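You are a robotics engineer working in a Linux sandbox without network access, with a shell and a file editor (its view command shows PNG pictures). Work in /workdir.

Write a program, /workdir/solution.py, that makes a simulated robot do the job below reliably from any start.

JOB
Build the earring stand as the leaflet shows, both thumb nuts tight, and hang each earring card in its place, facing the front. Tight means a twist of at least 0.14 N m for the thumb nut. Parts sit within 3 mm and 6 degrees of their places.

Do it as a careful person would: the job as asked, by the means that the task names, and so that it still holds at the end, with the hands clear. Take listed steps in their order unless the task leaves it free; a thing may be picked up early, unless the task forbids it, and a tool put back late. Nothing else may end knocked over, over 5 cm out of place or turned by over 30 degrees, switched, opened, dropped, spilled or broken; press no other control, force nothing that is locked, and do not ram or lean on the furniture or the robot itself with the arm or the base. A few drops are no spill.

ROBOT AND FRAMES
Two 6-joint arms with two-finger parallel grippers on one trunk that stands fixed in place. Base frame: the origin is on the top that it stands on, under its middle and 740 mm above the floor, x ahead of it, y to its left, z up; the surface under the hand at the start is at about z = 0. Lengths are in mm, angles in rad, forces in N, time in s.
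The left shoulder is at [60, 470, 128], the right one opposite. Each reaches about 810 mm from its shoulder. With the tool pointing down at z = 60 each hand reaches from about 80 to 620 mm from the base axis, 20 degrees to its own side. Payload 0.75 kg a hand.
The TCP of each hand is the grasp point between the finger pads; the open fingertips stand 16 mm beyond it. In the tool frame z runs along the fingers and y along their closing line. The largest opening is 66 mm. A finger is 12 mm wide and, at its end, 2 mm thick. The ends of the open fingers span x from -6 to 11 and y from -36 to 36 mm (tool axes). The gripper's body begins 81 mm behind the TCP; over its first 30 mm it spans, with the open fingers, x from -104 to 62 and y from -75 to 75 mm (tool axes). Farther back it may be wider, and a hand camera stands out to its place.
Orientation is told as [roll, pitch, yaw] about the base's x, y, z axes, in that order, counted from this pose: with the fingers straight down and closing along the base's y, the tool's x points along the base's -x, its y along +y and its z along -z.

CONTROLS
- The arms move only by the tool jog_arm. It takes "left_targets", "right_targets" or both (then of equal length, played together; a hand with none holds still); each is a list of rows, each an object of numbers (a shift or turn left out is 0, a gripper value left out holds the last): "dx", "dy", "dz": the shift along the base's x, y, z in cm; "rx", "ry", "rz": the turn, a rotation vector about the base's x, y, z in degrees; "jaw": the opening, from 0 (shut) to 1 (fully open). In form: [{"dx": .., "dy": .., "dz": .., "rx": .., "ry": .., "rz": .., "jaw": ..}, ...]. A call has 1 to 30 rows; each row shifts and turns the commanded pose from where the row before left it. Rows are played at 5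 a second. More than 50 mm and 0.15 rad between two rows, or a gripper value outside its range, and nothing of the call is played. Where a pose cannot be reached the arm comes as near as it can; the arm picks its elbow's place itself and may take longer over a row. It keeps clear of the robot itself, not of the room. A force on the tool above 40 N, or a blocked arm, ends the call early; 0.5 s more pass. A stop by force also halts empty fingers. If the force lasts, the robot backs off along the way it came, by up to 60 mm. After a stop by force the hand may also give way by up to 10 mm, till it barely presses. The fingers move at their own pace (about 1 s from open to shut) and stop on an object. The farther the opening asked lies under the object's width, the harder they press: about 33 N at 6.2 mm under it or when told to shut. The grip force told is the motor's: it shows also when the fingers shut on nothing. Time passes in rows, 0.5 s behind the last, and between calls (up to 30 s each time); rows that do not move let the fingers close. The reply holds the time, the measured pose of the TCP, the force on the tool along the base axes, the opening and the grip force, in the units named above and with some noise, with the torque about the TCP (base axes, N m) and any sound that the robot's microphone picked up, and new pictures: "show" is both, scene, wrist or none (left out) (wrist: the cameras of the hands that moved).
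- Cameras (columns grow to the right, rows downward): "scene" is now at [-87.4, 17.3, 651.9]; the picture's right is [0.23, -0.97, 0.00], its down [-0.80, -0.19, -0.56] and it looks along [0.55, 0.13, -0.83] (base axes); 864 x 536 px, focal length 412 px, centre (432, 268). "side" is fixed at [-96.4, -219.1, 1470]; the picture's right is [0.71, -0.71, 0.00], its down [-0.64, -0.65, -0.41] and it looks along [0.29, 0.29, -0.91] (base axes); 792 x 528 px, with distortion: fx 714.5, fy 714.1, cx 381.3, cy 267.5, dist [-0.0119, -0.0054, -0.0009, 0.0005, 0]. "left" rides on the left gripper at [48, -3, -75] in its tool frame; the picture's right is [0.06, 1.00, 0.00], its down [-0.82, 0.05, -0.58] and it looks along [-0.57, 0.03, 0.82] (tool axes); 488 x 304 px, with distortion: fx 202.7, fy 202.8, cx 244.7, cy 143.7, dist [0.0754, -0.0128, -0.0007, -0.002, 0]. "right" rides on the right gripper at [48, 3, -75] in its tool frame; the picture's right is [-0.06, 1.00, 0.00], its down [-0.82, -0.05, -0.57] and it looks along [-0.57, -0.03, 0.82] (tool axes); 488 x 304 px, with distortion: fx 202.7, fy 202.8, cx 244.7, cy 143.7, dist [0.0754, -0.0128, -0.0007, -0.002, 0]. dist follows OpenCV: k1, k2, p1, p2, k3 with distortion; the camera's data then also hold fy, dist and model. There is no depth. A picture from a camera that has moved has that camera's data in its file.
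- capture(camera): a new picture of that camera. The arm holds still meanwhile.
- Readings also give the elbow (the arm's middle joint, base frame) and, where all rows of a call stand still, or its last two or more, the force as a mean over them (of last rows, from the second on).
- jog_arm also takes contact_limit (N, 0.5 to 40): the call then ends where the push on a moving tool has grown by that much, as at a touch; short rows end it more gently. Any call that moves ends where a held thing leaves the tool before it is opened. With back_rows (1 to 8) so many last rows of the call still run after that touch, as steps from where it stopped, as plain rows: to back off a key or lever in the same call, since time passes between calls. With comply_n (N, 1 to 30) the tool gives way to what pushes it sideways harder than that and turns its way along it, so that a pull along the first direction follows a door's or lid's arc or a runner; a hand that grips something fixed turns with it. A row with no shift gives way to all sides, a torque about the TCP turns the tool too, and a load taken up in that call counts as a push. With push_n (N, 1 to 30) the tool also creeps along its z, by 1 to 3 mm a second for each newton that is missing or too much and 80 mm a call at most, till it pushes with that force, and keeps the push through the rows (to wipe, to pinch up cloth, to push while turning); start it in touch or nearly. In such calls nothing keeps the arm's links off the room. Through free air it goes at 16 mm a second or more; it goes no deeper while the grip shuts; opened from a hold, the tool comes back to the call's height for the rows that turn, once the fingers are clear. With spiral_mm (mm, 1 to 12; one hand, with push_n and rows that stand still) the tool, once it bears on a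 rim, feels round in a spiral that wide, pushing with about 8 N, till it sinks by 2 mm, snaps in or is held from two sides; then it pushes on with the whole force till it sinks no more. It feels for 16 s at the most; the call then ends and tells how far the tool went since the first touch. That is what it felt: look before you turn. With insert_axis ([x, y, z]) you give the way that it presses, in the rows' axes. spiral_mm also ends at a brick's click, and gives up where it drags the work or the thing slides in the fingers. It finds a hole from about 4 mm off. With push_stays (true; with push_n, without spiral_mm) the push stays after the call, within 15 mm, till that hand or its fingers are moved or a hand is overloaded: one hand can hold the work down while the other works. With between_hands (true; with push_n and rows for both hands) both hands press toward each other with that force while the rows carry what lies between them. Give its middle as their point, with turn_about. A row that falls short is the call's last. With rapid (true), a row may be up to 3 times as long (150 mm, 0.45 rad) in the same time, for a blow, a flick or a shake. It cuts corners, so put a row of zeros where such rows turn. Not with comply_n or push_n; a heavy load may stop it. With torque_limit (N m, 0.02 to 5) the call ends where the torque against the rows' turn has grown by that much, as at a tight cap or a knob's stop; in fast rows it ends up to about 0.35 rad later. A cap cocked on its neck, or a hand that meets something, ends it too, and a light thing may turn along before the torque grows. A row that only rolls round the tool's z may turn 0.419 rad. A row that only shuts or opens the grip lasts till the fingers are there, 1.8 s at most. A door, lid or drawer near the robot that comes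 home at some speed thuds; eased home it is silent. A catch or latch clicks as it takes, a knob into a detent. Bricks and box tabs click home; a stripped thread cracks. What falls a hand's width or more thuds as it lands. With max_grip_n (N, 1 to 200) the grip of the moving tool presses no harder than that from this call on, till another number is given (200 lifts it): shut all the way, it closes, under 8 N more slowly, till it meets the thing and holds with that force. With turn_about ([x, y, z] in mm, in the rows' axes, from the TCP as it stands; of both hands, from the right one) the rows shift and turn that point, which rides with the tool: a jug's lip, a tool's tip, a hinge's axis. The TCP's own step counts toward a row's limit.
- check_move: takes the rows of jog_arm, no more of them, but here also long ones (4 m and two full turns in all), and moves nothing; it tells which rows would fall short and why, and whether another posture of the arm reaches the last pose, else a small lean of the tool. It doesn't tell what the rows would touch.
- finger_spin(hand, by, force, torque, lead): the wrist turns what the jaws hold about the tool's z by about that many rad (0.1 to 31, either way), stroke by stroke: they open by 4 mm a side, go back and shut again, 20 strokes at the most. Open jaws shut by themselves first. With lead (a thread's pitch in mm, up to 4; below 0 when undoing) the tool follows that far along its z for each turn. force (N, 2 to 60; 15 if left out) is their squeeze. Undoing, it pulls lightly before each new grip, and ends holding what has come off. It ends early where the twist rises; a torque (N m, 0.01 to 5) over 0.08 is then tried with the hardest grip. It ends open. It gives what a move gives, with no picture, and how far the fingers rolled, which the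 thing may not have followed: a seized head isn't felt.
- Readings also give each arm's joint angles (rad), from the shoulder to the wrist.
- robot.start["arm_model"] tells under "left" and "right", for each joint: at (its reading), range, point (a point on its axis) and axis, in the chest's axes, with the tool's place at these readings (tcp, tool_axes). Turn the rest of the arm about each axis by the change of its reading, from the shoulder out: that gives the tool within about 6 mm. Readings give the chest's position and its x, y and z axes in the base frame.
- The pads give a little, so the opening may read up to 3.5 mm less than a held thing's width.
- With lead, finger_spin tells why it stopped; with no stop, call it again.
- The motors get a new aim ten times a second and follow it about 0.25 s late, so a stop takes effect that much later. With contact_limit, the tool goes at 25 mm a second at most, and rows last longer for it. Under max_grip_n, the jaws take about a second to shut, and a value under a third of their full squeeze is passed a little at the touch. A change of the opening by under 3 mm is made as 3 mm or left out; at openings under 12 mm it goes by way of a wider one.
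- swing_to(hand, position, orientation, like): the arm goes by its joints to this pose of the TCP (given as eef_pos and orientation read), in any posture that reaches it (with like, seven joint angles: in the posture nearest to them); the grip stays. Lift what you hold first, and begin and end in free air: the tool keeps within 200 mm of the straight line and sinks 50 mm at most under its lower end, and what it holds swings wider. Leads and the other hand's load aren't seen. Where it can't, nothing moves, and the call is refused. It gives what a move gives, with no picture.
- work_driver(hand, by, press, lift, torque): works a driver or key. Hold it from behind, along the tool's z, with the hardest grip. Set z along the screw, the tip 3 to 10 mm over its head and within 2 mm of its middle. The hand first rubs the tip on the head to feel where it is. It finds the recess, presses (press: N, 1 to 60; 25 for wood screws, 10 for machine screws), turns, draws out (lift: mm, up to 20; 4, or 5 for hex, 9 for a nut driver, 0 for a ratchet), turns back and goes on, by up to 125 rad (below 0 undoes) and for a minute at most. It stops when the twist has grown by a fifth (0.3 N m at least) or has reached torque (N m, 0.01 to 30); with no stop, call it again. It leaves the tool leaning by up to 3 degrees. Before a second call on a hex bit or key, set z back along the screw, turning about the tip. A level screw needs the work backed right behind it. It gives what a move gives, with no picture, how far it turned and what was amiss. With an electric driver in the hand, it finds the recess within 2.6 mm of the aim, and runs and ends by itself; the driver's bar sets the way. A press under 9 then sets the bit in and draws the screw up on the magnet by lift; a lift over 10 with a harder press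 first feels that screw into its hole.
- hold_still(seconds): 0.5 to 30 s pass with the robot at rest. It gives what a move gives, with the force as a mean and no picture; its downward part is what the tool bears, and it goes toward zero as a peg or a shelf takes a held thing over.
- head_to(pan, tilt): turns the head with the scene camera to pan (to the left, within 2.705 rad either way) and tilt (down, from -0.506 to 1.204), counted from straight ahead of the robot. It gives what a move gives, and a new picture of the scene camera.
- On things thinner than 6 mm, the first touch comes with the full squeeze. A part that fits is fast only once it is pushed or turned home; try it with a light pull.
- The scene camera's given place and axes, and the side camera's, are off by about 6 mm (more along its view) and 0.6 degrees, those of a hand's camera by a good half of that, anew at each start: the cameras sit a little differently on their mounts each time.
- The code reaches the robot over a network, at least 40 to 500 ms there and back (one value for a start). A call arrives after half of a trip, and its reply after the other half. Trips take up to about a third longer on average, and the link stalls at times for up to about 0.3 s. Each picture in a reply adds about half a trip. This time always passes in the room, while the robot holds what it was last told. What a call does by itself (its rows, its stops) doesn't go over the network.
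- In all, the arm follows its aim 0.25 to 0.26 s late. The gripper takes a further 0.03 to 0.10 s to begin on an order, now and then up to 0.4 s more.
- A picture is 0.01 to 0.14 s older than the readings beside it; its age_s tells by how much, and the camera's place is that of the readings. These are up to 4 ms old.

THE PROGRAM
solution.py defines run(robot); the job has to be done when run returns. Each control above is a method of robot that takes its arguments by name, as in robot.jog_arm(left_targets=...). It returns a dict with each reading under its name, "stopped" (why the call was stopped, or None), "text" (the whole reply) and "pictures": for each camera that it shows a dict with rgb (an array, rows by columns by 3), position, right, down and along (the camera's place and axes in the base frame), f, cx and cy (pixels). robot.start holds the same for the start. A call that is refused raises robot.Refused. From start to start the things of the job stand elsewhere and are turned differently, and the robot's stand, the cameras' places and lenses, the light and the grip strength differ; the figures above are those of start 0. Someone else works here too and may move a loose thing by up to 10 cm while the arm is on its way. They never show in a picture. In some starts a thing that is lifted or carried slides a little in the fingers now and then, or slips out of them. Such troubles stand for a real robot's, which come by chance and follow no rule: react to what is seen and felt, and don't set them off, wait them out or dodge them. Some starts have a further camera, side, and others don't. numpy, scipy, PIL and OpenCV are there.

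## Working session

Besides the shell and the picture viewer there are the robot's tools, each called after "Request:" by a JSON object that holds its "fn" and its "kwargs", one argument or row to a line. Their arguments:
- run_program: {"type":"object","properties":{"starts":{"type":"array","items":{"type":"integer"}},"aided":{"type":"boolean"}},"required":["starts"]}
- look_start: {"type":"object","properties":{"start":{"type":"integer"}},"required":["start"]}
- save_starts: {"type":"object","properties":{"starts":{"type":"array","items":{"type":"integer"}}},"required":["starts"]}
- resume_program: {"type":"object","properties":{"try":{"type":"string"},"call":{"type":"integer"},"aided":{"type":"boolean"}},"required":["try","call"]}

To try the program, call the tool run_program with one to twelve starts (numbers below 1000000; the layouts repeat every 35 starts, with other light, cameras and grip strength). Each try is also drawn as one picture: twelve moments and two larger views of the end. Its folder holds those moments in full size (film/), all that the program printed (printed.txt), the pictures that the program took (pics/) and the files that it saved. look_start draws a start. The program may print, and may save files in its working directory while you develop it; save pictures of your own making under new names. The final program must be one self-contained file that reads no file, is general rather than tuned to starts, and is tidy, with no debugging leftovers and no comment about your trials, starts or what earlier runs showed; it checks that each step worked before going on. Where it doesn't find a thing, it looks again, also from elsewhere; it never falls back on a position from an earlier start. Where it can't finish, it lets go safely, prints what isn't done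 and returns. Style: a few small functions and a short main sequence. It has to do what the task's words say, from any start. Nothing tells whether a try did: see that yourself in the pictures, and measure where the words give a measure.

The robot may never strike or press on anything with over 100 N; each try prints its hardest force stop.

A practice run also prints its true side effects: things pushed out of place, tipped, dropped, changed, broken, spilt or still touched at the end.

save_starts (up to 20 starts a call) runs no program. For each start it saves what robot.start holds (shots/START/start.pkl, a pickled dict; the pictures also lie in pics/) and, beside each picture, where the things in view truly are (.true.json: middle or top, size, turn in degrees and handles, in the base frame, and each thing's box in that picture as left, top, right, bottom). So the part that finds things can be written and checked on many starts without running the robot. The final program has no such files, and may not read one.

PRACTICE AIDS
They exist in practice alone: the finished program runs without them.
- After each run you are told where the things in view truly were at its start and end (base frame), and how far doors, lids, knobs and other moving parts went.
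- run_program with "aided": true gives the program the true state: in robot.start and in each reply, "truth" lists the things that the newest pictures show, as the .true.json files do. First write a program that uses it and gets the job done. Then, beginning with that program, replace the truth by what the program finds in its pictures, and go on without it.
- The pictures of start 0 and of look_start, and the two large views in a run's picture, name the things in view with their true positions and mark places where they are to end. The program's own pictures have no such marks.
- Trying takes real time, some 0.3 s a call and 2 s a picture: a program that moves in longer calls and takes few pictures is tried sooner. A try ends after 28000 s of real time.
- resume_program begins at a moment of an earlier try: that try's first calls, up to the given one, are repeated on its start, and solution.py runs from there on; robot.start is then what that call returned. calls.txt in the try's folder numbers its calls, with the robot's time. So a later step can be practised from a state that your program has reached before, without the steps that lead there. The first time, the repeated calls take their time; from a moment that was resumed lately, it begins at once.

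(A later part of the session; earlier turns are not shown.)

```bash
cd /workdir && cat src/a_geom.py src/b_parts.py src/c_view.py
```

```text
import cv2
import numpy as np
from numpy.linalg import inv, norm
from scipy.spatial import cKDTree
from scipy.spatial.transform import Rotation


# ---------------------------------------------------------------- poses (4x4, mm)

def pose(at=(0, 0, 0), rpy=(0, 0, 0)):
    m = np.eye(4)
    m[:3, :3] = Rotation.from_euler("xyz", rpy, degrees=True).as_matrix()
    m[:3, 3] = at
    return m


def from_vec(v):
    m = np.eye(4)
    m[:3, :3] = Rotation.from_rotvec(v[3:]).as_matrix()
    m[:3, 3] = v[:3]
    return m


def to_vec(m):
    return np.r_[m[:3, 3], Rotation.from_matrix(m[:3, :3]).as_rotvec()]


def place(m, points):
    return np.asarray(points, float) @ m[:3, :3].T + m[:3, 3]


def adjoint(m):
    """Carries a small motion (shift, turn) from the frame m into its parent frame."""
    r = m[:3, :3]
    return np.block([[r, np.cross(m[:3, 3], r.T).T], [np.zeros((3, 3)), r]])


def spread(mm, deg):
    """Covariance of a small motion with these standard deviations."""
    return np.diag(np.r_[np.broadcast_to(mm, 3), np.radians(np.broadcast_to(deg, 3))] ** 2)


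def moved(cov, m):
    return adjoint(m) @ cov @ adjoint(m).T


def unit(v):
    return v / np.maximum(norm(v, axis=-1, keepdims=True), 1e-9)


# ---------------------------------------------------------------- shapes

class Shape:
    """Flat faces (corners, normal, colour) and edges (two ends, the normals of both sides)."""

    def __init__(self, faces=(), edges=()):
        self.faces, self.edges = list(faces), list(edges)

    def __add__(self, other):
        return Shape(self.faces + other.faces, self.edges + other.edges)

    def at(self, m):
        r = m[:3, :3]
        return Shape([(place(m, p), r @ n, c) for p, n, c in self.faces],
                     [np.r_[place(m, e[:2]), e[2:] @ r.T] for e in self.edges])


def loft(lower, upper, colour):
    """The solid between two flat outlines with matching corners."""
    a, b = np.array(lower, float), np.array(upper, float)
    up = unit(np.cross(a, np.roll(a, -1, 0)).sum(0))
    if up @ (b - a).sum(0) < 0:
        a, b, up = a[::-1], b[::-1], -up
    a2, b2 = np.roll(a, -1, 0), np.roll(b, -1, 0)
    out = unit(np.cross(b2 - a, b - a2))
    faces, edges = [(a, -up, colour), (b, up, colour)], []
    for i, n in enumerate(out):
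        faces.append((np.array([a[i], a2[i], b2[i], b[i]]), n, colour))
        edges += [np.array([a[i], a2[i], n, -up]), np.array([b[i], b2[i], n, up]),
                  np.array([a[i], b[i], n, out[i - 1]])]
    return Shape(faces, edges)


def plate(outline, axis, lo, hi, colour):
    return loft(np.insert(np.array(outline, float), axis, lo, 1),
                np.insert(np.array(outline, float), axis, hi, 1), colour)


def rectangle(x0, x1, y0, y1):
    return [(x0, y0), (x1, y0), (x1, y1), (x0, y1)]


def circle(x, y, r, n=16):
    t = np.arange(n) * 2 * np.pi / n
    return np.c_[x + r * np.cos(t), y + r * np.sin(t)]


def box(x0, x1, y0, y1, z0, z1, colour):
    return plate(rectangle(x0, x1, y0, y1), 2, z0, z1, colour)


def patch(outline, z, colour):
    """A hole or mark in a level face."""
    p, up = np.insert(np.array(outline, float), 2, z + 0.05, 1), np.array([0, 0, 1.])
    return Shape([(p, up, colour)], [np.array([a, b, up, 0 * up]) for a, b in zip(p, np.roll(p, -1, 0))])


# ---------------------------------------------------------------- the parts (mm)
# Stand frame: x to the right and y to the back as seen from the front, z up from the table.

NEAR = 12
TABLE, WALNUT, BIRCH, STEEL = (200, 170, 110), (100, 72, 62), (200, 165, 105), (150, 150, 150)
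HOLE, RUBBER, MASK, BRASS = (30, 22, 18), (35, 35, 35), (4, 4, 4), (200, 160, 50)
SHADE = (90, 68, 40)
CARD_COLOURS = {"black": (35, 35, 40), "cream": (200, 195, 165), "teal": (20, 135, 140), "pink": (215, 130, 165)}
TOP, SIDE_X, STUD_Y, STUD_TOP, FOOT = 16, 85, -72, 33, 8
NOTCHES = [(-24, 62), (14, 90), (52, 118), (78, 146)]  # (y, height) on a side: three rails, the sign


def notch(at, level, half, depth, chamfer):
    c = np.sign(depth) * chamfer
    return [(at - half - chamfer, level), (at - half, level + c), (at - half, level + depth),
            (at + half, level + depth), (at + half, level + c), (at + half + chamfer, level)]


def base_shape():
    shape = box(-104, 104, -90, 90, 0, TOP, WALNUT)
    for x in (-SIDE_X, SIDE_X):
        shape += patch(rectangle(x - 3.45, x + 3.45, 23.5, 64.5), TOP, HOLE)
        shape += plate(circle(x, STUD_Y, 2.55), 2, TOP, STUD_TOP, STEEL)
    return shape


def side_shape():
    outline = [(-56, 0)]
    for y, z in NOTCHES:
        outline += [(y - 12 if z < 140 else 68, z), *notch(y, z, 1.87, -8, 0.8), (min(y + 12, 87), z)]
    outline += [(87, 0), (64, 0), (64, -10), (24, -10), (24, 0)]
    return (plate(outline, 0, -3, 3, BIRCH) + box(-11, 11, -83, -50, 0, FOOT, BIRCH)
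            + patch(circle(0, STUD_Y, 3), FOOT, HOLE))


def bar_shape(height, colour):
    outline = [(-98, 0), *notch(-SIDE_X, 0, 3.5, 6, 2.3), *notch(SIDE_X, 0, 3.5, 6, 2.3), (98, 0)]
    return plate(outline + [(98, height), (-98, height)], 1, -1.5, 1.5, colour)


def rack_shape():
    shape = box(-56, 128, -108, 92, 0, 16, BIRCH)
    for y in (-66, 50):
        for x0, x1 in ((26, 34), (38, 60), (64, 86), (90, 112), (116, 124)):
            shape += box(x0, x1, y - 4, y + 4, 16, 29.5, BIRCH)
    return shape


def card_shape(colour):
    """The origin is under the middle of the hook, where the rail's top comes."""
    outline = [(-3.95, -48.4), (-2.35, -48.4), (-2.35, 0), (2.35, 0), (2.35, -6), (4.2, -10), (5.2, -9.5),
               (3.95, -6), (3.95, 1.6), (-3.95, 1.6)]
    return plate(outline, 0, -18, 18, CARD_COLOURS[colour])


def tray_shape():
    shape = box(-78, 78, -80, 80, 0, 18, BIRCH)
    for y in (-56, 0, 56):
        shape += patch(rectangle(-78, 78, y - 2.4, y + 2.4), 18, SHADE)
    return shape


def fingers(width, colour=MASK):
    """Both fingers in the tool frame: all of them as a mask, or their tapered ends to be fitted."""
    rings = [(-0.9, 9.1, 0.07, 1.3, 15.3), (-17.4, 18.7, 4.7, 22.4, -32), (-26, 27, 7, 28, -56), (-22, 22, 5, 28, -80)]
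    shape = Shape()
    for sign in (-1, 1):
        ends = [[(x, sign * (y + width / 2), r[4]) for x, y in rectangle(*r[:4])] for r in rings]
        for lower, upper in zip(ends, ends[1:] if colour == MASK else ends[1:2]):
            shape += loft(lower, upper, colour)
    shape.edges = [e for e in shape.edges if e[:2, 2].max() > 0
                   and not any(p[0] > 15 and abs(p[1]) < width / 2 + 10 for p in e[:2])]
    return shape


BASE, SIDE, RACK = base_shape(), side_shape(), rack_shape()
TRAY, CARDS = tray_shape(), {colour: card_shape(colour) for colour in CARD_COLOURS}
NUT = plate(circle(0, 0, 10.5, 24), 2, 3.5, 12, BRASS) + patch(circle(0, 0, 2.75), 12, HOLE)
RAIL, SIGN = bar_shape(20, BIRCH), bar_shape(46, WALNUT)


# ---------------------------------------------------------------- pictures

class View:
    """A picture without lens distortion, in which shapes can be drawn and fitted."""

    def __init__(self, picture):
        self.focal = np.array([picture["f"], picture.get("fy", picture["f"])])
        self.centre = np.array([picture["cx"], picture["cy"]])
        k = np.diag([*self.focal, 1.])
        k[:2, 2] = self.centre
        self.size = np.array(picture["rgb"].shape[1::-1])
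        maps = cv2.initUndistortRectifyMap(k, np.array(picture.get("dist", np.zeros(5)), float), None, k,
                                           tuple(self.size), cv2.CV_32FC1)
        self.rgb = cv2.remap(picture["rgb"], *maps, cv2.INTER_CUBIC, borderMode=cv2.BORDER_REPLICATE)
        self.valid = ((maps[0] > 2) & (maps[0] < self.size[0] - 3) & (maps[1] > 2) & (maps[1] < self.size[1] - 3))
        self.light = self.rgb.astype(np.float32) + 18
        u, _, v = np.linalg.svd(np.c_[picture["right"], picture["down"], picture["along"]])
        self.pose = np.eye(4)
        self.pose[:3, :3], self.pose[:3, 3] = u @ v, picture["position"]

    def pixels(self, points):
        return points[..., :2] / np.maximum(points[..., 2:], 1e-3) * self.focal + self.centre

    def rays(self, uv):
        xy = (np.asarray(uv, float) - self.centre) / self.focal
        return np.concatenate([xy, np.ones_like(xy[..., :1])], -1)

    def sample(self, image, uv):
        uv = uv.astype(np.float32)
        return cv2.remap(image, uv[..., 0], uv[..., 1], cv2.INTER_LINEAR, borderMode=cv2.BORDER_REPLICATE)

    def lookup(self, image, uv):
        u, v = np.moveaxis(np.clip(np.rint(uv), 0, self.size - 1).astype(int), -1, 0)
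        return image[v, u]

    def draw(self, bodies):
        """For (shape, pose in the camera frame) pairs: the face seen in each pixel, and for each
        face its body, its plane (dotted with a ray it gives 1 / depth) and its expected log colour."""
        w, h = self.size
        face, near = np.zeros((h, w), int), np.zeros((h, w), np.float32)
        body, planes, colours = [-1], [np.zeros(3)], [TABLE]
        xs, ys = (np.arange(w) - self.centre[0]) / self.focal[0], (np.arange(h) - self.centre[1]) / self.focal[1]
        for k, (shape, m) in enumerate(bodies):
            for corners, normal, colour in shape.faces:
                n = m[:3, :3] @ normal
                corners = place(m, corners)
                offset = n @ corners[0]
                if offset > -1e-3 or corners[:, 2].max() < NEAR:
                    continue
                uv = self.pixels(clip_near(corners))
                (x0, y0), (x1, y1) = np.clip([uv.min(0), uv.max(0) + 2], 0, self.size).astype(int)
                if x1 <= x0 or y1 <= y0:
                    continue
                inside = np.zeros((y1 - y0, x1 - x0), np.uint8)
                cv2.fillPoly(inside, [np.rint((uv - (x0, y0)) * 16).astype(np.int32)], 1, shift=4)
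                plane = n / offset
                here = plane[0] * xs[x0:x1] + plane[1] * ys[y0:y1, None] + plane[2]
                here = np.minimum(here, 1 / max(corners[:, 2].min(), NEAR))
                front = (inside > 0) & (here > near[y0:y1, x0:x1])
                near[y0:y1, x0:x1][front], face[y0:y1, x0:x1][front] = here[front], len(body)
                body.append(k)
                planes.append(plane)
                colours.append(np.array(colour) * (0.62 + 0.38 * (self.pose[2, :3] @ n)))
        return face, np.array(body), np.array(planes), np.log(np.array(colours) + 18)

    def edge_points(self, shape, m, drawing, step=5.):
        """Points on the shape's visible edges, with their direction in the picture and expected contrast."""
        face, body, planes, colours = drawing
        e = np.array(shape.edges)
        eye = inv(m)[:3, 3] - e[:, 0]
        front = np.einsum("eij,ej->ei", e[:, 2:], eye) > 0
        crease = (e[:, 2] * e[:, 3]).sum(1) < 0.87
        e = e[front.any(1) & (crease | ~front.all(1))]
        count = np.ceil(norm(e[:, 1] - e[:, 0], axis=1) / 0.5).astype(int)
        which = np.repeat(np.arange(len(e)), count)
        share = np.concatenate([(np.arange(n) + 0.5) / n for n in count])[:, None]
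        along = e[which, 1] - e[which, 0]
        points = e[which, 0] + share * along
        q = place(m, points)
        uv = self.pixels(q)
        run = self.pixels(place(m, points + along / count[which, None])) - uv
        seen = (q[:, 2] > NEAR) & self.lookup(self.valid, uv)
        length = np.cumsum(norm(run, axis=1) * seen) // step
        keep = np.flatnonzero(seen & (np.diff(length, prepend=0) > 0))
        points, q, uv, tangent = points[keep], q[keep], uv[keep], unit(run[keep])
        normal = tangent[:, ::-1] * (-1, 1)
        sides = [self.lookup(face, uv + s * 1.6 * normal) for s in (-1, 1)]
        hidden = (planes[self.lookup(face, uv)] * q).sum(1) > 1.02
        hidden &= np.any([(planes[s] * q).sum(1) > 1.02 for s in sides], 0)
        alike = (norm(planes[sides[0]] - planes[sides[1]], axis=1) < 1e-6) & (
            colours[sides[0]] == colours[sides[1]]).all(1)
        masked = cv2.dilate((colours[:, 0] < np.log(MASK[0] + 18.5))[face].astype(np.uint8), np.ones((7, 7)))
        ok = ~hidden & ~alike & (self.lookup(masked, uv) == 0)
        return points[ok], normal[ok], (colours[sides[1]] - colours[sides[0]])[ok]

    def edge_strength(self, uv, normal, contrast, reach):
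        """Across each point, in half pixels: how strongly the picture steps as expected (0 to 1)."""
        across = np.arange(-2 * reach - 1, 2 * reach + 2)[None, :, None] / 2 * normal[:, None]
        tangent = normal[:, None, ::-1] * (1, -1)
        strip = np.mean([self.sample(self.light, uv[:, None] + across + t * tangent) for t in range(-2, 3)], 0)
        step, rise = np.log(strip[:, 2:] / strip[:, :-2]), norm(strip[:, 2:] - strip[:, :-2], axis=2)
        size = norm(step, axis=2)
        agree = np.einsum("nkc,nc->nk", step, unit(contrast)) / np.maximum(size, 1e-6)
        trust = np.where(agree > -0.2, 1, 1 - np.clip(norm(contrast, axis=1, keepdims=True) / 0.5 - 0.3, 0, 0.8))
        left, mid, right = rise[:, :-2], rise[:, 1:-1], rise[:, 2:]
        peak = np.pad((mid >= left) & (mid > right), ((0, 0), (1, 1)))
        fine = np.pad(0.5 * (left - right) / np.minimum(left - 2 * mid + right, -1e-6), ((0, 0), (1, 1)))
        strength = peak * trust * (trust * size) ** 2 / ((trust * size) ** 2 + 0.07 ** 2)
        return strength, (np.arange(size.shape[1]) + np.clip(fine, -1, 1)) / 2 - reach

    def slopes(self, m, points, normal):
        """Pixels that each point moves across its edge for a small motion of its body."""
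        q = place(m, points)
        g = normal * self.focal / q[:, 2:]
        g = np.c_[g, -(g * q[:, :2]).sum(1) / q[:, 2]] @ m[:3, :3]
        return np.c_[g, np.cross(points, g)]


def clip_near(corners):
    if corners[:, 2].min() >= NEAR:
        return corners
    out = []
    for a, b in zip(corners, np.roll(corners, -1, 0)):
        if a[2] >= NEAR:
            out.append(a)
        if (a[2] >= NEAR) != (b[2] >= NEAR):
            out.append(a + (b - a) * (NEAR - a[2]) / (b[2] - a[2]))
    return np.array(out)


def best_motion(strength, where, slopes, cov, offset, search):
    """The small motion that brings most points onto edges; with search, sought over the whole of cov."""
    reach = (strength.shape[1] - 1) / 4
    rows, weight = np.arange(len(slopes)), inv(cov)

    def polish(x, widths):
        for width in widths:
            fit = strength * np.exp(-0.5 * ((where - (slopes @ x)[:, None]) / width) ** 2)
            k = fit.argmax(1)
            w = fit[rows, k] / (fit[rows, k] + 0.2) * 0.6 / width ** 2
            information = slopes.T @ (slopes * w[:, None])
            x = np.linalg.solve(information + weight, slopes.T @ (w * where[rows, k]) - weight @ offset)
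        return fit[rows, k].sum() - (x + offset) @ weight @ (x + offset), x, information, fit[rows, k]

    starts = [np.zeros(6)]
    if search:
        rng, root, grid = np.random.default_rng(0), np.linalg.cholesky(cov), np.arange(strength.shape[1]) / 2
        tries = rng.normal(size=(3000, 6)) * 1.2
        for width, scatter in ((3., 0.4), (1.8, 0.15), (1.2, 0.)):
            kernel = np.exp(-0.5 * ((grid[:, None] - grid) / width) ** 2)
            soft = np.pad(np.tanh(strength @ kernel), ((0, 0), (1, 1))).astype(np.float32)
            soft[:, 1:-1] -= 0.5 * soft[:, 1:-1].mean(1, keepdims=True)
            k = np.clip(np.rint(((tries @ root.T - offset) @ slopes.T + reach) * 2) + 1, 0, soft.shape[1] - 1)
            best = tries[np.argsort((tries ** 2).sum(1) - soft[rows, k.astype(int)].sum(1))[:30]]
            tries = np.repeat(best, 60, 0) + rng.normal(size=(1800, 6)) * scatter
        starts += list(best[::2] @ root.T - offset)
    return max((polish(x, (2, 1.5, 1, 1, 0.8, 0.8)) for x in starts), key=lambda result: result[0])[1:]


class Fit:
    """Moves a shape from its guessed pose in the camera frame onto the edges in a view.
    cov is the doubt of the guess, in the shape's frame; others are bodies that may hide it."""

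    def __init__(self, view, shape, guess, cov, others=(), search=True):
        self.pose, self.cov, self.information = guess, cov, np.zeros((6, 6))
        self.count, self.share = 0, 0.
        for wide in (search, False, False):
            if wide or self.count == 0 or norm(slopes @ x) > 0.7 * np.sqrt(self.count):
                drawing = view.draw([(shape, self.pose), *others])
                points, normal, contrast = view.edge_points(shape, self.pose, drawing)
            self.count = len(points)
            if self.count < 8:
                self.share = 0.
                return
            slopes = view.slopes(self.pose, points, normal)
            doubt = np.sqrt(((slopes @ cov) * slopes).sum(1))
            reach = int(np.clip(3 * np.percentile(doubt, 90), 5, 45)) if wide else 5
            strength, where = view.edge_strength(view.pixels(place(self.pose, points)), normal, contrast, reach)
            x, self.information, match = best_motion(strength, where, slopes, cov,
                                                     to_vec(inv(guess) @ self.pose), wide)
            self.pose = self.pose @ from_vec(x)
        self.points, self.match, self.share = points, match, match.mean()
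        self.cov = inv(self.information + inv(cov))
```

```bash
cd /workdir && cat src/c_wsearch.py src/d_arm.py src/e_world.py
```

```text
def edge_maps(view, others):
    """How strongly the picture brightens near each pixel, for 16 directions; and the same for either sense."""
    level = cv2.GaussianBlur(np.log(view.light), (0, 0), 0.7)
    gx, gy = (cv2.Sobel(level, cv2.CV_32F, *order) / 4 for order in ((1, 0), (0, 1)))
    k = (gx ** 2 + gy ** 2).argmax(2)[..., None]
    gx, gy = (np.take_along_axis(g, k, 2)[..., 0] for g in (gx, gy))
    size = np.hypot(gx, gy) + 1e-6
    strength = size ** 2 / (size ** 2 + 0.12 ** 2) * view.valid * (view.draw(others)[0] == 0)
    maps = []
    for angle in np.arange(16) * np.pi / 8:
        facing = np.clip((gx * np.cos(angle) + gy * np.sin(angle)) / size, 0, 1) ** 8
        near = cv2.blur(cv2.dilate((strength * facing).astype(np.float32), np.ones((3, 3))), (3, 3))
        maps.append(np.pad(near - 0.8 * cv2.blur(near, (21, 21)), 1))
    maps = np.array(maps)
    return np.concatenate([maps, np.maximum(maps[:8], maps[8:])])


def candidates(view, maps, shape, centre, reach, turns):
    """Poses of a shape that stands within reach of the centre, by how well its edges match; the best first."""
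    to_view = inv(view.pose)
    step = 2.4 * place(to_view, centre[:3, 3])[2] / view.focal[0]
    shifts = np.stack(np.meshgrid(*[np.arange(-reach, reach + 1, step)] * 2, [0]), -1).reshape(-1, 3)
    in_view, found = (shifts @ to_view[:3, :3].T).astype(np.float32), []
    for turn in turns:
        m = to_view @ pose(centre[:3, 3], (0, 0, turn)) @ pose(-centre[:3, 3]) @ centre
        points, normal, contrast = view.edge_points(shape, m, view.draw([(shape, m)]), 2.)
        if len(points) < 8:
            continue
        some = np.linspace(0, len(points) - 1, min(len(points), 130)).astype(int)
        rise = contrast[some].mean(1)
        kind = np.rint(np.arctan2(*(normal[some] * np.where(rise < 0, -1, 1)[:, None]).T[::-1]) * 8 / np.pi).astype(int)
        kind = np.where(abs(rise) > 0.45, kind % 16, 16 + kind % 8)
        for fine in (-8, -4, 0, 4, 8) if len(turns) > 1 else (0,):
            m = pose(centre[:3, 3], (0, 0, turn + fine)) @ pose(-centre[:3, 3]) @ centre
            uv = view.pixels(place(to_view @ m, points[some]).astype(np.float32) + in_view[:, None])
            u, v = np.moveaxis(np.clip(uv + 1.5, 0, view.size + 1).astype(int), -1, 0)
            score = maps[kind, v, u].mean(1)
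            found += [(score[k], pose(shifts[k]) @ m) for k in np.argsort(-score)[:40]]
    best = []
    for _, m in sorted(found, key=lambda item: -item[0]):
        if all(norm(to_vec(inv(other) @ m) / (15, 15, 15, 1, 1, 0.3)) > 1 for other in best):
            best.append(m)
            if len(best) == 8:
                break
    return best


def likeness(view, shape, m, others):
    """How well the colours of a shape at this pose, and of the table round it, go with the picture's (-1 to 1)."""
    face, body, _, colours = view.draw([(shape, m), *others])
    own = (body[face] == 0).astype(np.uint8)
    area = (cv2.dilate(own, np.ones((7, 7))) > 0) & (body[face] <= 0) & view.valid
    if area.sum() < 20:
        return 0.
    expected, seen = colours[face[area]], np.log(view.light[area])
    expected, seen = expected - expected.mean(0), seen - seen.mean(0)
    return (expected * seen).sum() / max(norm(expected) * norm(seen), 1e-6)


def find(view, shape, centre, reach, others, least):
    """The pose of a shape that stands on the table within reach of the centre, or None."""
    best = None
    for m in candidates(view, edge_maps(view, others), shape, pose((*centre, 0)), reach, range(0, 360, 20))[:3]:
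        cov = moved(spread(5, 0.6), inv(m) @ view.pose) + spread((3, 3, 0.1), (0.1, 0.1, 2))
        fit = Fit(view, shape, inv(view.pose) @ m, cov, others)
        score = fit.share + likeness(view, shape, fit.pose, others)
        if score > least:
            least, best = score, view.pose @ fit.pose
    return best


# ---------------------------------------------------------------- the arm

DOWN = np.diag([-1., 1, -1, 1])
CAMERA = pose((48, -3, -75)) @ from_vec(np.r_[0, 0, 0, np.radians([-28.06, -26.44, 83.61])])
TIP = pose((-4, 0, -15.3))  # from between the fingertips to the TCP
JOINTS = [0, 1, 3, 4, 5, 6]
BANDS = np.radians([0.23, 0.54, 0.48, 0.1, 0.12, 0.22])  # how far each joint stops short of its aim


class Trouble(Exception):
    """A step did not work."""


class Arm:
    """Moves an arm along paths of joint angles, leading each joint by the lag that its friction causes."""

    def __init__(self, robot, hand):
        self.robot, self.hand = robot, hand
        model = robot.start["arm_model"][hand]
        chest = np.array(robot.start["chest position"])
        self.zero, self.range = np.array(model["at"])[JOINTS], np.array(model["range"])[JOINTS]
        self.axes, self.points = unit(np.array(model["axis"])[JOINTS]), np.array(model["point"])[JOINTS] + chest
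        self.home = pose(model["tcp"] + chest)
        self.home[:3, :3] = Rotation.from_matrix(np.array(model["tool_axes"]).T).as_matrix()
        self.shoulder = self.points[1]
        self.read(robot.start)
        self.goal, self.lead = self.q, np.zeros(6)

    def chain(self, q):
        """The tool's pose at these joint angles, and how it shifts and turns with each of them."""
        r, t, axes, points = np.eye(3), np.zeros(3), [], []
        for axis, point, angle in zip(self.axes, self.points, q - self.zero):
            axes.append(r @ axis)
            points.append(r @ point + t)
            turn = cv2.Rodrigues(axis * angle)[0]
            r, t = r @ turn, t + r @ (point - turn @ point)
        m = np.eye(4)
        m[:3, :3], m[:3, 3] = r @ self.home[:3, :3], r @ self.home[:3, 3] + t
        return m, np.c_[np.cross(axes, m[:3, 3] - np.array(points)), axes].T

    def posture(self, tool):
        """The joint angles for a pose, with the elbow up."""
        out = tool[:3, 3] - self.shoulder
        swing = -np.arctan2(out[1], out[0])
        q = np.array([swing, 0.3, 1.3, 0, 1.5, swing + turn_about_z(tool @ DOWN)])
        for _ in range(14):
            m, jacobian = self.chain(q)
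            step = np.linalg.solve(jacobian, difference(tool, m))
            q = q + step * min(1, 0.5 / max(abs(step).max(), 1e-9))
            if abs(step).max() < 2e-3:
                return np.r_[q[:5], wrap(q[5])]
        raise Trouble("a pose is out of the arm's reach")

    def read(self, reply):
        self.reply, self.width = reply, reply[self.hand + "_grip_width"]
        self.q = self.posture(pose(reply[self.hand + "_eef_pos"], np.degrees(reply[self.hand + "_orientation"])) @ DOWN)

    def paced(self, waypoints, speed):
        """Joint angles, row by row, that lead through the waypoints, easing in and out."""
        waypoints = np.array([self.goal, *waypoints])
        places = np.array([self.chain(q)[0][:3, 3] for q in waypoints])
        times = np.maximum(norm(np.diff(places, axis=0), axis=1) / speed, abs(np.diff(waypoints, axis=0)).max(1) / 0.125)
        times = np.r_[0, np.cumsum(times + 1e-6)]
        count = int(np.ceil(times[-1] + min(times[-1], 2)))
        pace = np.minimum(np.minimum(np.arange(count) + 1, count - np.arange(count)), 3)
        return np.array([np.interp(np.cumsum(pace) / pace.sum() * times[-1], times, j) for j in waypoints.T]).T

    def follow(self, path, jaw=None, pressing=False, **options):
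        """Plays a path. When pressing, the aim stays beyond where the tool has come to rest."""
        rows, start = [], self.q
        for q in path:
            before, moving = self.chain(self.goal + self.lead)[0], abs(q - self.goal) > 8e-4
            self.lead = np.where(moving, np.sign(q - self.goal) * BANDS, self.lead)
            self.goal = np.where(moving, q, self.goal)
            step = difference(self.chain(self.goal + self.lead)[0], before)
            parts = int(max(norm(step[:3]) / 49, norm(step[3:]) / 0.148)) + 1
            values = np.r_[step[:3] / 10, np.degrees(step[3:])] / parts
            rows += [dict(zip(("dx", "dy", "dz", "rx", "ry", "rz"), values.tolist())) for _ in range(parts)]
        rows += [{}]
        if jaw is not None:
            rows[0]["jaw"] = float(np.clip(jaw / 66, 0, 1))
        for k in range(0, len(rows), 30):
            self.read(self.robot.jog_arm(**{self.hand + "_targets": rows[k:k + 30]}, **options))
            if self.reply["stopped"]:
                self.goal, self.lead = self.q, np.zeros(6)
                return
        if not pressing:
            missed, share = self.goal - self.q, np.clip(abs(self.q - start).max() / 0.4, 0.4, 0.9)
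            self.goal, self.lead = self.q, self.lead + missed - np.clip(share * missed, -0.02, 0.02)

    def grip(self, width, **options):
        rows = [{"jaw": float(np.clip(width / 66, 0, 1))}, {}]
        self.read(self.robot.jog_arm(**{self.hand + "_targets": rows}, **options))


def difference(a, b):
    """The shift and the turn, along the base's axes, that take pose b to pose a."""
    return np.r_[a[:3, 3] - b[:3, 3], Rotation.from_matrix(a[:3, :3] @ b[:3, :3].T).as_rotvec()]


def turn_about_z(m):
    return np.arctan2(m[1, 0], m[0, 0])


def wrap(angle):
    return (angle + np.pi) % (2 * np.pi) - np.pi


def hand_at(tips, yaw=0, pitch=0, roll=0):
    """The tool's pose with the fingertips at a point, pointing down; at yaw 0 its camera is on the -x side."""
    return pose(tips, (roll, pitch, yaw)) @ DOWN @ TIP


def raised(m, height):
    return pose((0, 0, height)) @ m


# ---------------------------------------------------------------- where things are

class World:
    """A Kalman filter over the errors of the arm's readings, the hand camera's mount and the places of
    the three things that lie flat on the table. Every fit in a hand picture refines all of them."""

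    OFFSET, FLEX, SHIFT, MOUNT, PLAY = slice(0, 6), slice(6, 8), slice(8, 11), slice(11, 17), slice(17, 26)
    FLAT = {"stand": slice(26, 29), "rack": slice(29, 32), "tray": slice(32, 35)}
    PLAY_SIZE = np.r_[np.radians([0.1, 0.1, 0.15, 0.4, 0.3, 0.2]), 0.5, 0.5, 0.7]

    def __init__(self, arm):
        self.arm, self.x, self.seen_at = arm, np.zeros(35), arm.q
        self.cov = np.diag(np.r_[np.radians([1.5, 1.5, 2, 2, 3, 3, 0.5, 0.5]), [2] * 3, [3] * 3,
                                 np.radians([0.5] * 3), self.PLAY_SIZE, [1] * 9] ** 2)

    def put(self, name, m, mm, deg):
        s = self.FLAT[name]
        self.x[s] = m[0, 3], m[1, 3], turn_about_z(m)
        self.cov[s], self.cov[:, s] = 0, 0
        self.loosen(name, mm, deg)

    def loosen(self, name, mm, deg):
        self.cov[self.FLAT[name], self.FLAT[name]] += np.diag([mm, mm, np.radians(deg)]) ** 2

    def error(self, q, x):
        flex = np.r_[0, x[self.FLEX] * (np.sin(q[1]), np.sin(q[1] + q[2]) - 1), 0, 0, 0]
        return x[self.OFFSET] + x[self.PLAY][:6] + flex

    def shift(self, x):
        return pose(x[self.SHIFT] + x[self.PLAY][6:])

    def tool_at(self, q, x=None):
        x = self.x if x is None else x
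        return self.shift(x) @ self.arm.chain(q + self.error(q, x))[0]

    def joints(self, tool):
        """What the joints read when the tool truly is at this pose."""
        q = self.arm.posture(inv(self.shift(self.x)) @ tool)
        q -= self.error(q - self.error(q, self.x), self.x)
        if q[2] < 0.36 or (q[:5] < self.arm.range[:5, 0]).any() or (q[:5] > self.arm.range[:5, 1] - 0.02).any():
            raise Trouble("a pose is out of the arm's reach")
        return np.r_[q[:5], wrap(q[5])]

    def where(self, name="tool", x=None):
        x = self.x if x is None else x
        if name == "table":
            return np.eye(4)
        if name in self.FLAT:
            v = x[self.FLAT[name]]
            return from_vec([v[0], v[1], 0, 0, 0, v[2]])
        tool = self.tool_at(self.arm.q, x)
        return tool if name == "tool" else tool @ from_vec(x[self.MOUNT]) @ CAMERA

    def seen(self, name, x=None):
        return inv(self.where("camera", x)) @ self.where(name, x)

    def forget_play(self):
        keep = np.ones(len(self.x))
        keep[self.PLAY] = 0.97 * np.exp(-abs(self.arm.q - self.seen_at).max() / 0.4)
        self.x, self.cov, self.seen_at = self.x * keep, self.cov * np.outer(keep, keep), self.arm.q
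        self.cov[self.PLAY, self.PLAY] += np.diag((1 - keep[self.PLAY] ** 2) * self.PLAY_SIZE ** 2)

    def doubt(self, name):
        guess = self.seen(name)
        h = np.array([to_vec(inv(guess) @ self.seen(name, self.x + d)) for d in np.eye(len(self.x)) * 1e-5]).T * 1e5
        return guess, h, h @ self.cov @ h.T + spread(0.1, 0.04)

    def observe(self, view, name, shape, others, least=0.5):
        guess, h, cov = self.doubt(name)
        fit = Fit(view, shape, guess, cov, others)
        if fit.share >= least:
            gain = self.cov @ h.T @ inv(cov)
            self.x = self.x + gain @ to_vec(inv(guess) @ fit.pose)
            self.cov = self.cov - gain @ (cov - fit.cov) @ gain.T
        return fit
```

```bash
cd /workdir && cat src/f_cell.py src/g_survey.py src/h_sides.py
```

```text
# ---------------------------------------------------------------- the hand among the parts

class Part:
    """A thing with its pose in a frame: the stand, the rack, the tray, the table or the tool."""

    def __init__(self, name, shape, frame, at=np.eye(4)):
        self.name, self.shape, self.frame, self.at = name, shape, frame, at
        self.outline = np.concatenate([np.linspace(a, b, int(norm(b - a) / 12) + 2) for a, b, _, _ in shape.edges])
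        self.outline = np.unique(np.round(self.outline / 3) * 3, axis=0)


class Cell:
    """The left arm, its camera and all the parts."""

    def __init__(self, robot):
        self.robot, self.arm = robot, Arm(robot, "left")
        self.world, self.parts, self.view = World(self.arm), [], None

    def add(self, *part):
        self.parts.append(Part(*part))
        return self.parts[-1]

    def where(self, part):
        return self.world.where(part.frame) @ part.at

    def within(self, part, frame):
        return inv(self.world.where(frame)) @ self.where(part)

    def hand_over(self, part, frame):
        part.at, part.frame = self.within(part, frame), frame

    def bodies(self, parts):
        frames = {frame: self.world.seen(frame) for frame in {part.frame for part in parts}}
        return [(fingers(self.arm.width), self.world.seen("tool"))] + [(p.shape, frames[p.frame] @ p.at) for p in parts]

    def look(self, *frames):
        """Takes a hand picture and refines the places of these frames; tells how well each was seen."""
        self.view = View(self.robot.capture(camera="left")["pictures"]["left"])
        self.world.forget_play()
        return [self.observe(frame) for frame in frames]

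    def observe(self, frame):
        self.view.pose = self.world.where("camera")
        if frame == "tool":
            return self.world.observe(self.view, frame, fingers(self.arm.width, RUBBER), []).share
        shape = sum((part.shape.at(part.at) for part in self.parts if part.frame == frame), Shape())
        return self.world.observe(self.view, frame, shape, self.bodies([p for p in self.parts if p.frame != frame])).share

    def locate(self, part, cov, least=0.5):
        """Refines a part's pose within its frame from the last picture."""
        frame, self.view.pose = self.world.seen(part.frame), self.world.where("camera")
        fit = Fit(self.view, part.shape, frame @ part.at, cov, self.bodies([p for p in self.parts if p is not part]))
        if fit.share >= least:
            part.at = inv(frame) @ fit.pose
        return fit.share >= least

    def straight(self, target, end):
        """Poses along the straight way from the arm's goal to a target with the joint angles end."""
        start, here = self.arm.goal, self.world.tool_at(self.arm.goal)[:3, 3]
        count = int(max(norm(target[:3, 3] - here) / 20, abs(end - start).max() / 0.2)) + 1
        poses = []
        for share in np.linspace(0, 1, count + 1):
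            poses.append(self.world.tool_at(start + share * (end - start)))
            poses[-1][:3, 3] = here + share * (target[:3, 3] - here)
        return poses

    def leaning(self, tool):
        """The pose itself or, where it is out of reach, with the fingers leant outward; and its joint angles."""
        tips = tool @ inv(TIP)
        axis = unit(np.cross(tips[:3, 3] - self.arm.shoulder, (0, 0, 1)))
        for lean in np.radians(np.arange(0, 40, 3)):
            leant = from_vec(np.r_[0, 0, 0, axis * lean]) @ tips
            leant[:3, 3] = tips[:3, 3]
            try:
                return leant @ TIP, self.world.joints(leant @ TIP)
            except Trouble:
                continue
        raise Trouble("a pose is out of the arm's reach")

    def play(self, poses, speed, **options):
        path = np.array([self.arm.goal] + [self.leaning(m)[1] for m in poses])
        path[:, 5] = np.clip(np.unwrap(path[:, 5]), *(self.arm.range[5] * 0.997))
        self.arm.follow(self.arm.paced(path[1:], speed), **options)

    def go(self, *targets, speed=15, **options):
        """Short straight moves through the targets."""
        poses = [self.world.tool_at(self.arm.goal)]
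        for target in targets:
            start, step = poses[-1], to_vec(inv(poses[-1]) @ target)
            count = int(max(norm(step[:3]) / 20, norm(step[3:]) / 0.2)) + 1
            poses += [start @ from_vec(step * (k + 1) / count) for k in range(count)]
        self.play(poses[1:], speed, **options)

    def settle(self, target, mm, tries=3):
        """Goes to the target, and again until the tool rests within mm of it."""
        for _ in range(tries):
            self.go(target)
            if norm(difference(target, self.world.where())[:3] * (1, 1, 0.6)) < mm:
                return

    def hand_columns(self, width):
        """The underside of the hand and its load, as points in the tool frame with a radius each."""
        columns = [(52, 0, -62, 28), (-76, 0, -81, 38), (0, 0, -81, 40)]
        for s in (-1, 1):
            columns += [(4, s * width / 2, 15, 8), (0, s * (width / 2 + 8), -8, 16), (0, s * (width / 2 + 14), -32, 22),
                        (0, s * (width / 2 + 17), -56, 28), (0, s * 50, -81, 35)]
        load = [np.c_[place(p.at, p.outline[::2]), np.zeros(len(p.outline[::2]))] for p in self.parts if p.frame == "tool"]
        return np.concatenate([columns, *load])

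    def obstacles(self, but=()):
        points = np.concatenate([place(self.where(p), p.outline) for p in self.parts if p.frame != "tool" and p not in but])
        return points, cKDTree(points[:, :2])

    def lift_needed(self, tool, columns, obstacles, margin):
        """How far the tool must rise to pass over everything within the margin."""
        points, tree = obstacles
        under = place(tool, columns[:, :3])
        near = tree.query_ball_point(under[:, :2], columns[:, 3] + margin)
        return max(points[k, 2].max(initial=0) - z for k, z in zip(near, under[:, 2]))

    def travel(self, target, jaw=None, **options):
        """Goes to the target over everything that stands in the way: straight up, across, straight down."""
        poses = self.straight(*self.leaning(target))
        columns, obstacles = self.hand_columns(max(self.arm.width, jaw or 0)), self.obstacles()
        need = np.array([m[2, 3] + max(self.lift_needed(m, columns, obstacles, 20) + 18, 0) for m in poses])
        need = np.maximum(need, np.maximum(np.r_[need[1:], 0], np.r_[0, need[:-1]]))
        need = np.minimum(np.maximum.accumulate(need), np.maximum.accumulate(need[::-1])[::-1])
        up, down = ([raised(poses[k], z) for z in np.arange(0, need[k] - poses[k][2, 3], 25)] for k in (0, -1))
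        across = [raised(m, z - m[2, 3]) for m, z in zip(poses, need)]
        self.play(up[1:] + across + down[::-1], 38, jaw=jaw, **options)

    def carrying(self, part, target):
        """The tool's pose that puts the held part at the target."""
        return target @ inv(part.at)


# ---------------------------------------------------------------- finding things

TRAY_ROWS = [("black", "cream", "teal"), ("cream", "pink", "black"), ("black", "teal", "pink")]
WORK_MIDDLE, WORK_REACH = np.array([310, 220]), 330


def tray_slot(column, row):
    return pose((56 * (column - 1), 56 * (row - 1), 6), (-1.3, 0, 0)) @ pose((0, 3.15, 48.4))


def list_parts(cell):
    cell.add("base", BASE, "stand")
    cell.add("rack", RACK, "rack")
    cell.add("tray", TRAY, "tray")
    for x in (0, -40):
        cell.add("side", SIDE, "rack", pose((x, -2, 16)))
    for x in (114, 88, 62):
        cell.add("rail", RAIL, "rack", pose((x, -8, 22), (0, 0, 90)))
    cell.add("sign", SIGN, "rack", pose((36, -8, 22), (0, 0, 90)))
    for row, colours in enumerate(TRAY_ROWS):
        for column, colour in enumerate(colours):
            cell.add(colour, CARDS[colour], "tray", tray_slot(column, row))


def clear_view(arm, position):
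    """Takes a hand up and out of the head camera's way."""
    here = arm.chain(arm.q)[0]
    above = pose((*here[:2, 3], max(here[2, 3], 230))) @ DOWN
    arm.follow(arm.paced([arm.posture(above), arm.posture(pose(position) @ DOWN)], 38), jaw=66)


def head_view(cell, pan=0.35):
    reply = cell.robot.head_to(pan=pan, tilt=0.98)
    cell.arm.read(reply)
    return View(reply["pictures"]["scene"])


def shape_of(cell, frame):
    return sum((part.shape.at(part.at) for part in cell.parts if part.frame == frame), Shape())


def seen_from(cell, view, but=None):
    return [(p.shape, inv(view.pose) @ cell.where(p)) for p in cell.parts if p.frame != but]


def find_nuts(cell, view, centre, reach):
    maps = edge_maps(view, seen_from(cell, view))
    return candidates(view, maps, NUT, pose((*centre, 0)), reach, [0])


def looking_at(point, distance, azimuth, elevation):
    """The tool's pose from which the hand camera has a point in the free part of its picture."""
    ray = pose(rpy=(0, elevation, azimuth))[:3, 0]
    tool = pose(rpy=(0, elevation - 75, azimuth)) @ DOWN
    return pose(point - ray * distance - tool[:3, :3] @ CAMERA[:3, 3]) @ tool


def survey(cell):
    list_parts(cell)
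    clear_view(Arm(cell.robot, "right"), (330, -450, 240))
    clear_view(cell.arm, (200, 640, 270))
    view = head_view(cell)
    for frame, centre in (("stand", (320, 200)), ("rack", (350, 470)), ("tray", (400, 0))):
        m = find(view, shape_of(cell, frame), centre, 190, [], 1.0)
        if m is None:
            raise Trouble(f"the {frame} is not to be seen")
        cell.world.put(frame, m, 8, 1.5)
    for m in find_nuts(cell, view, (270, 60), 180)[:2]:
        cell.add("nut", NUT, "table", m)
    middle = cell.world.where("stand")[:3, 3]
    for azimuth, jaw, frames in ((0, 66, ("tool", "stand", "rack", "tray")), (50, 35, ("tool", "stand", "rack")),
                                 (-70, 66, ("stand", "tray"))):
        cell.travel(looking_at(middle, 250, azimuth, 72), jaw=jaw)
        cell.look(*frames)


# ---------------------------------------------------------------- the steps

SIDE_GRIP = hand_at((0, -37, 42), 90, -4)


def in_hand(part):
    """The doubt of a held part's pose: it can slide and swivel between the pads."""
    return moved(spread((2, 0.4, 2), (0.5, 2.5, 0.7)), inv(part.at) @ inv(TIP))


def take_side(cell, side):
    cell.travel(raised(cell.where(side) @ SIDE_GRIP, 32), jaw=32)
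    cell.look("tool", "rack")
    cell.locate(side, spread(1, 1))
    cell.settle(cell.where(side) @ SIDE_GRIP, 2.5)
    cell.arm.grip(0)
    cell.hand_over(side, "tool")
    cell.go(raised(cell.world.where(), 25))


def seat_side(cell, side, x):
    def at(dx, dy, height, turn=0):
        target = pose((x + dx, STUD_Y + dy, TOP + height), (0, 0, turn)) @ pose((0, -STUD_Y, 0))
        return cell.carrying(side, cell.world.where("stand") @ target)

    def height():
        return place(cell.within(side, "stand"), (0, STUD_Y, 0))[2] - TOP

    cell.travel(at(-np.sign(x) * 18, -12, 28))
    for _ in range(8):
        cell.look("stand")
        cell.locate(side, in_hand(side))
        cell.settle(at(0, 0, 22), 1.2)
        cell.go(at(0, 0, 12), speed=5, pressing=True)
        if height() < 15:
            cell.go(at(0, 0, 5), speed=5, pressing=True)
            if height() > 7:
                cell.go(*[at(0, 0, 5, turn) for turn in (1.5, -1.5, 0)], speed=2, pressing=True)
        if height() < 7:
            cell.go(at(0, 0, -2), speed=5, pressing=True)
            if height() < 2.5:
                break
        cell.go(at(0, 0, 26), at(-np.sign(x) * 18, -12, 28))
    else:
        raise Trouble("a side does not go onto its stud")
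    cell.go(at(0, 0, 0), pressing=True)
    cell.arm.grip(24)
    side.frame, side.at = "stand", pose((x, 0, TOP))
    cell.go(raised(cell.world.where(), 30))
```

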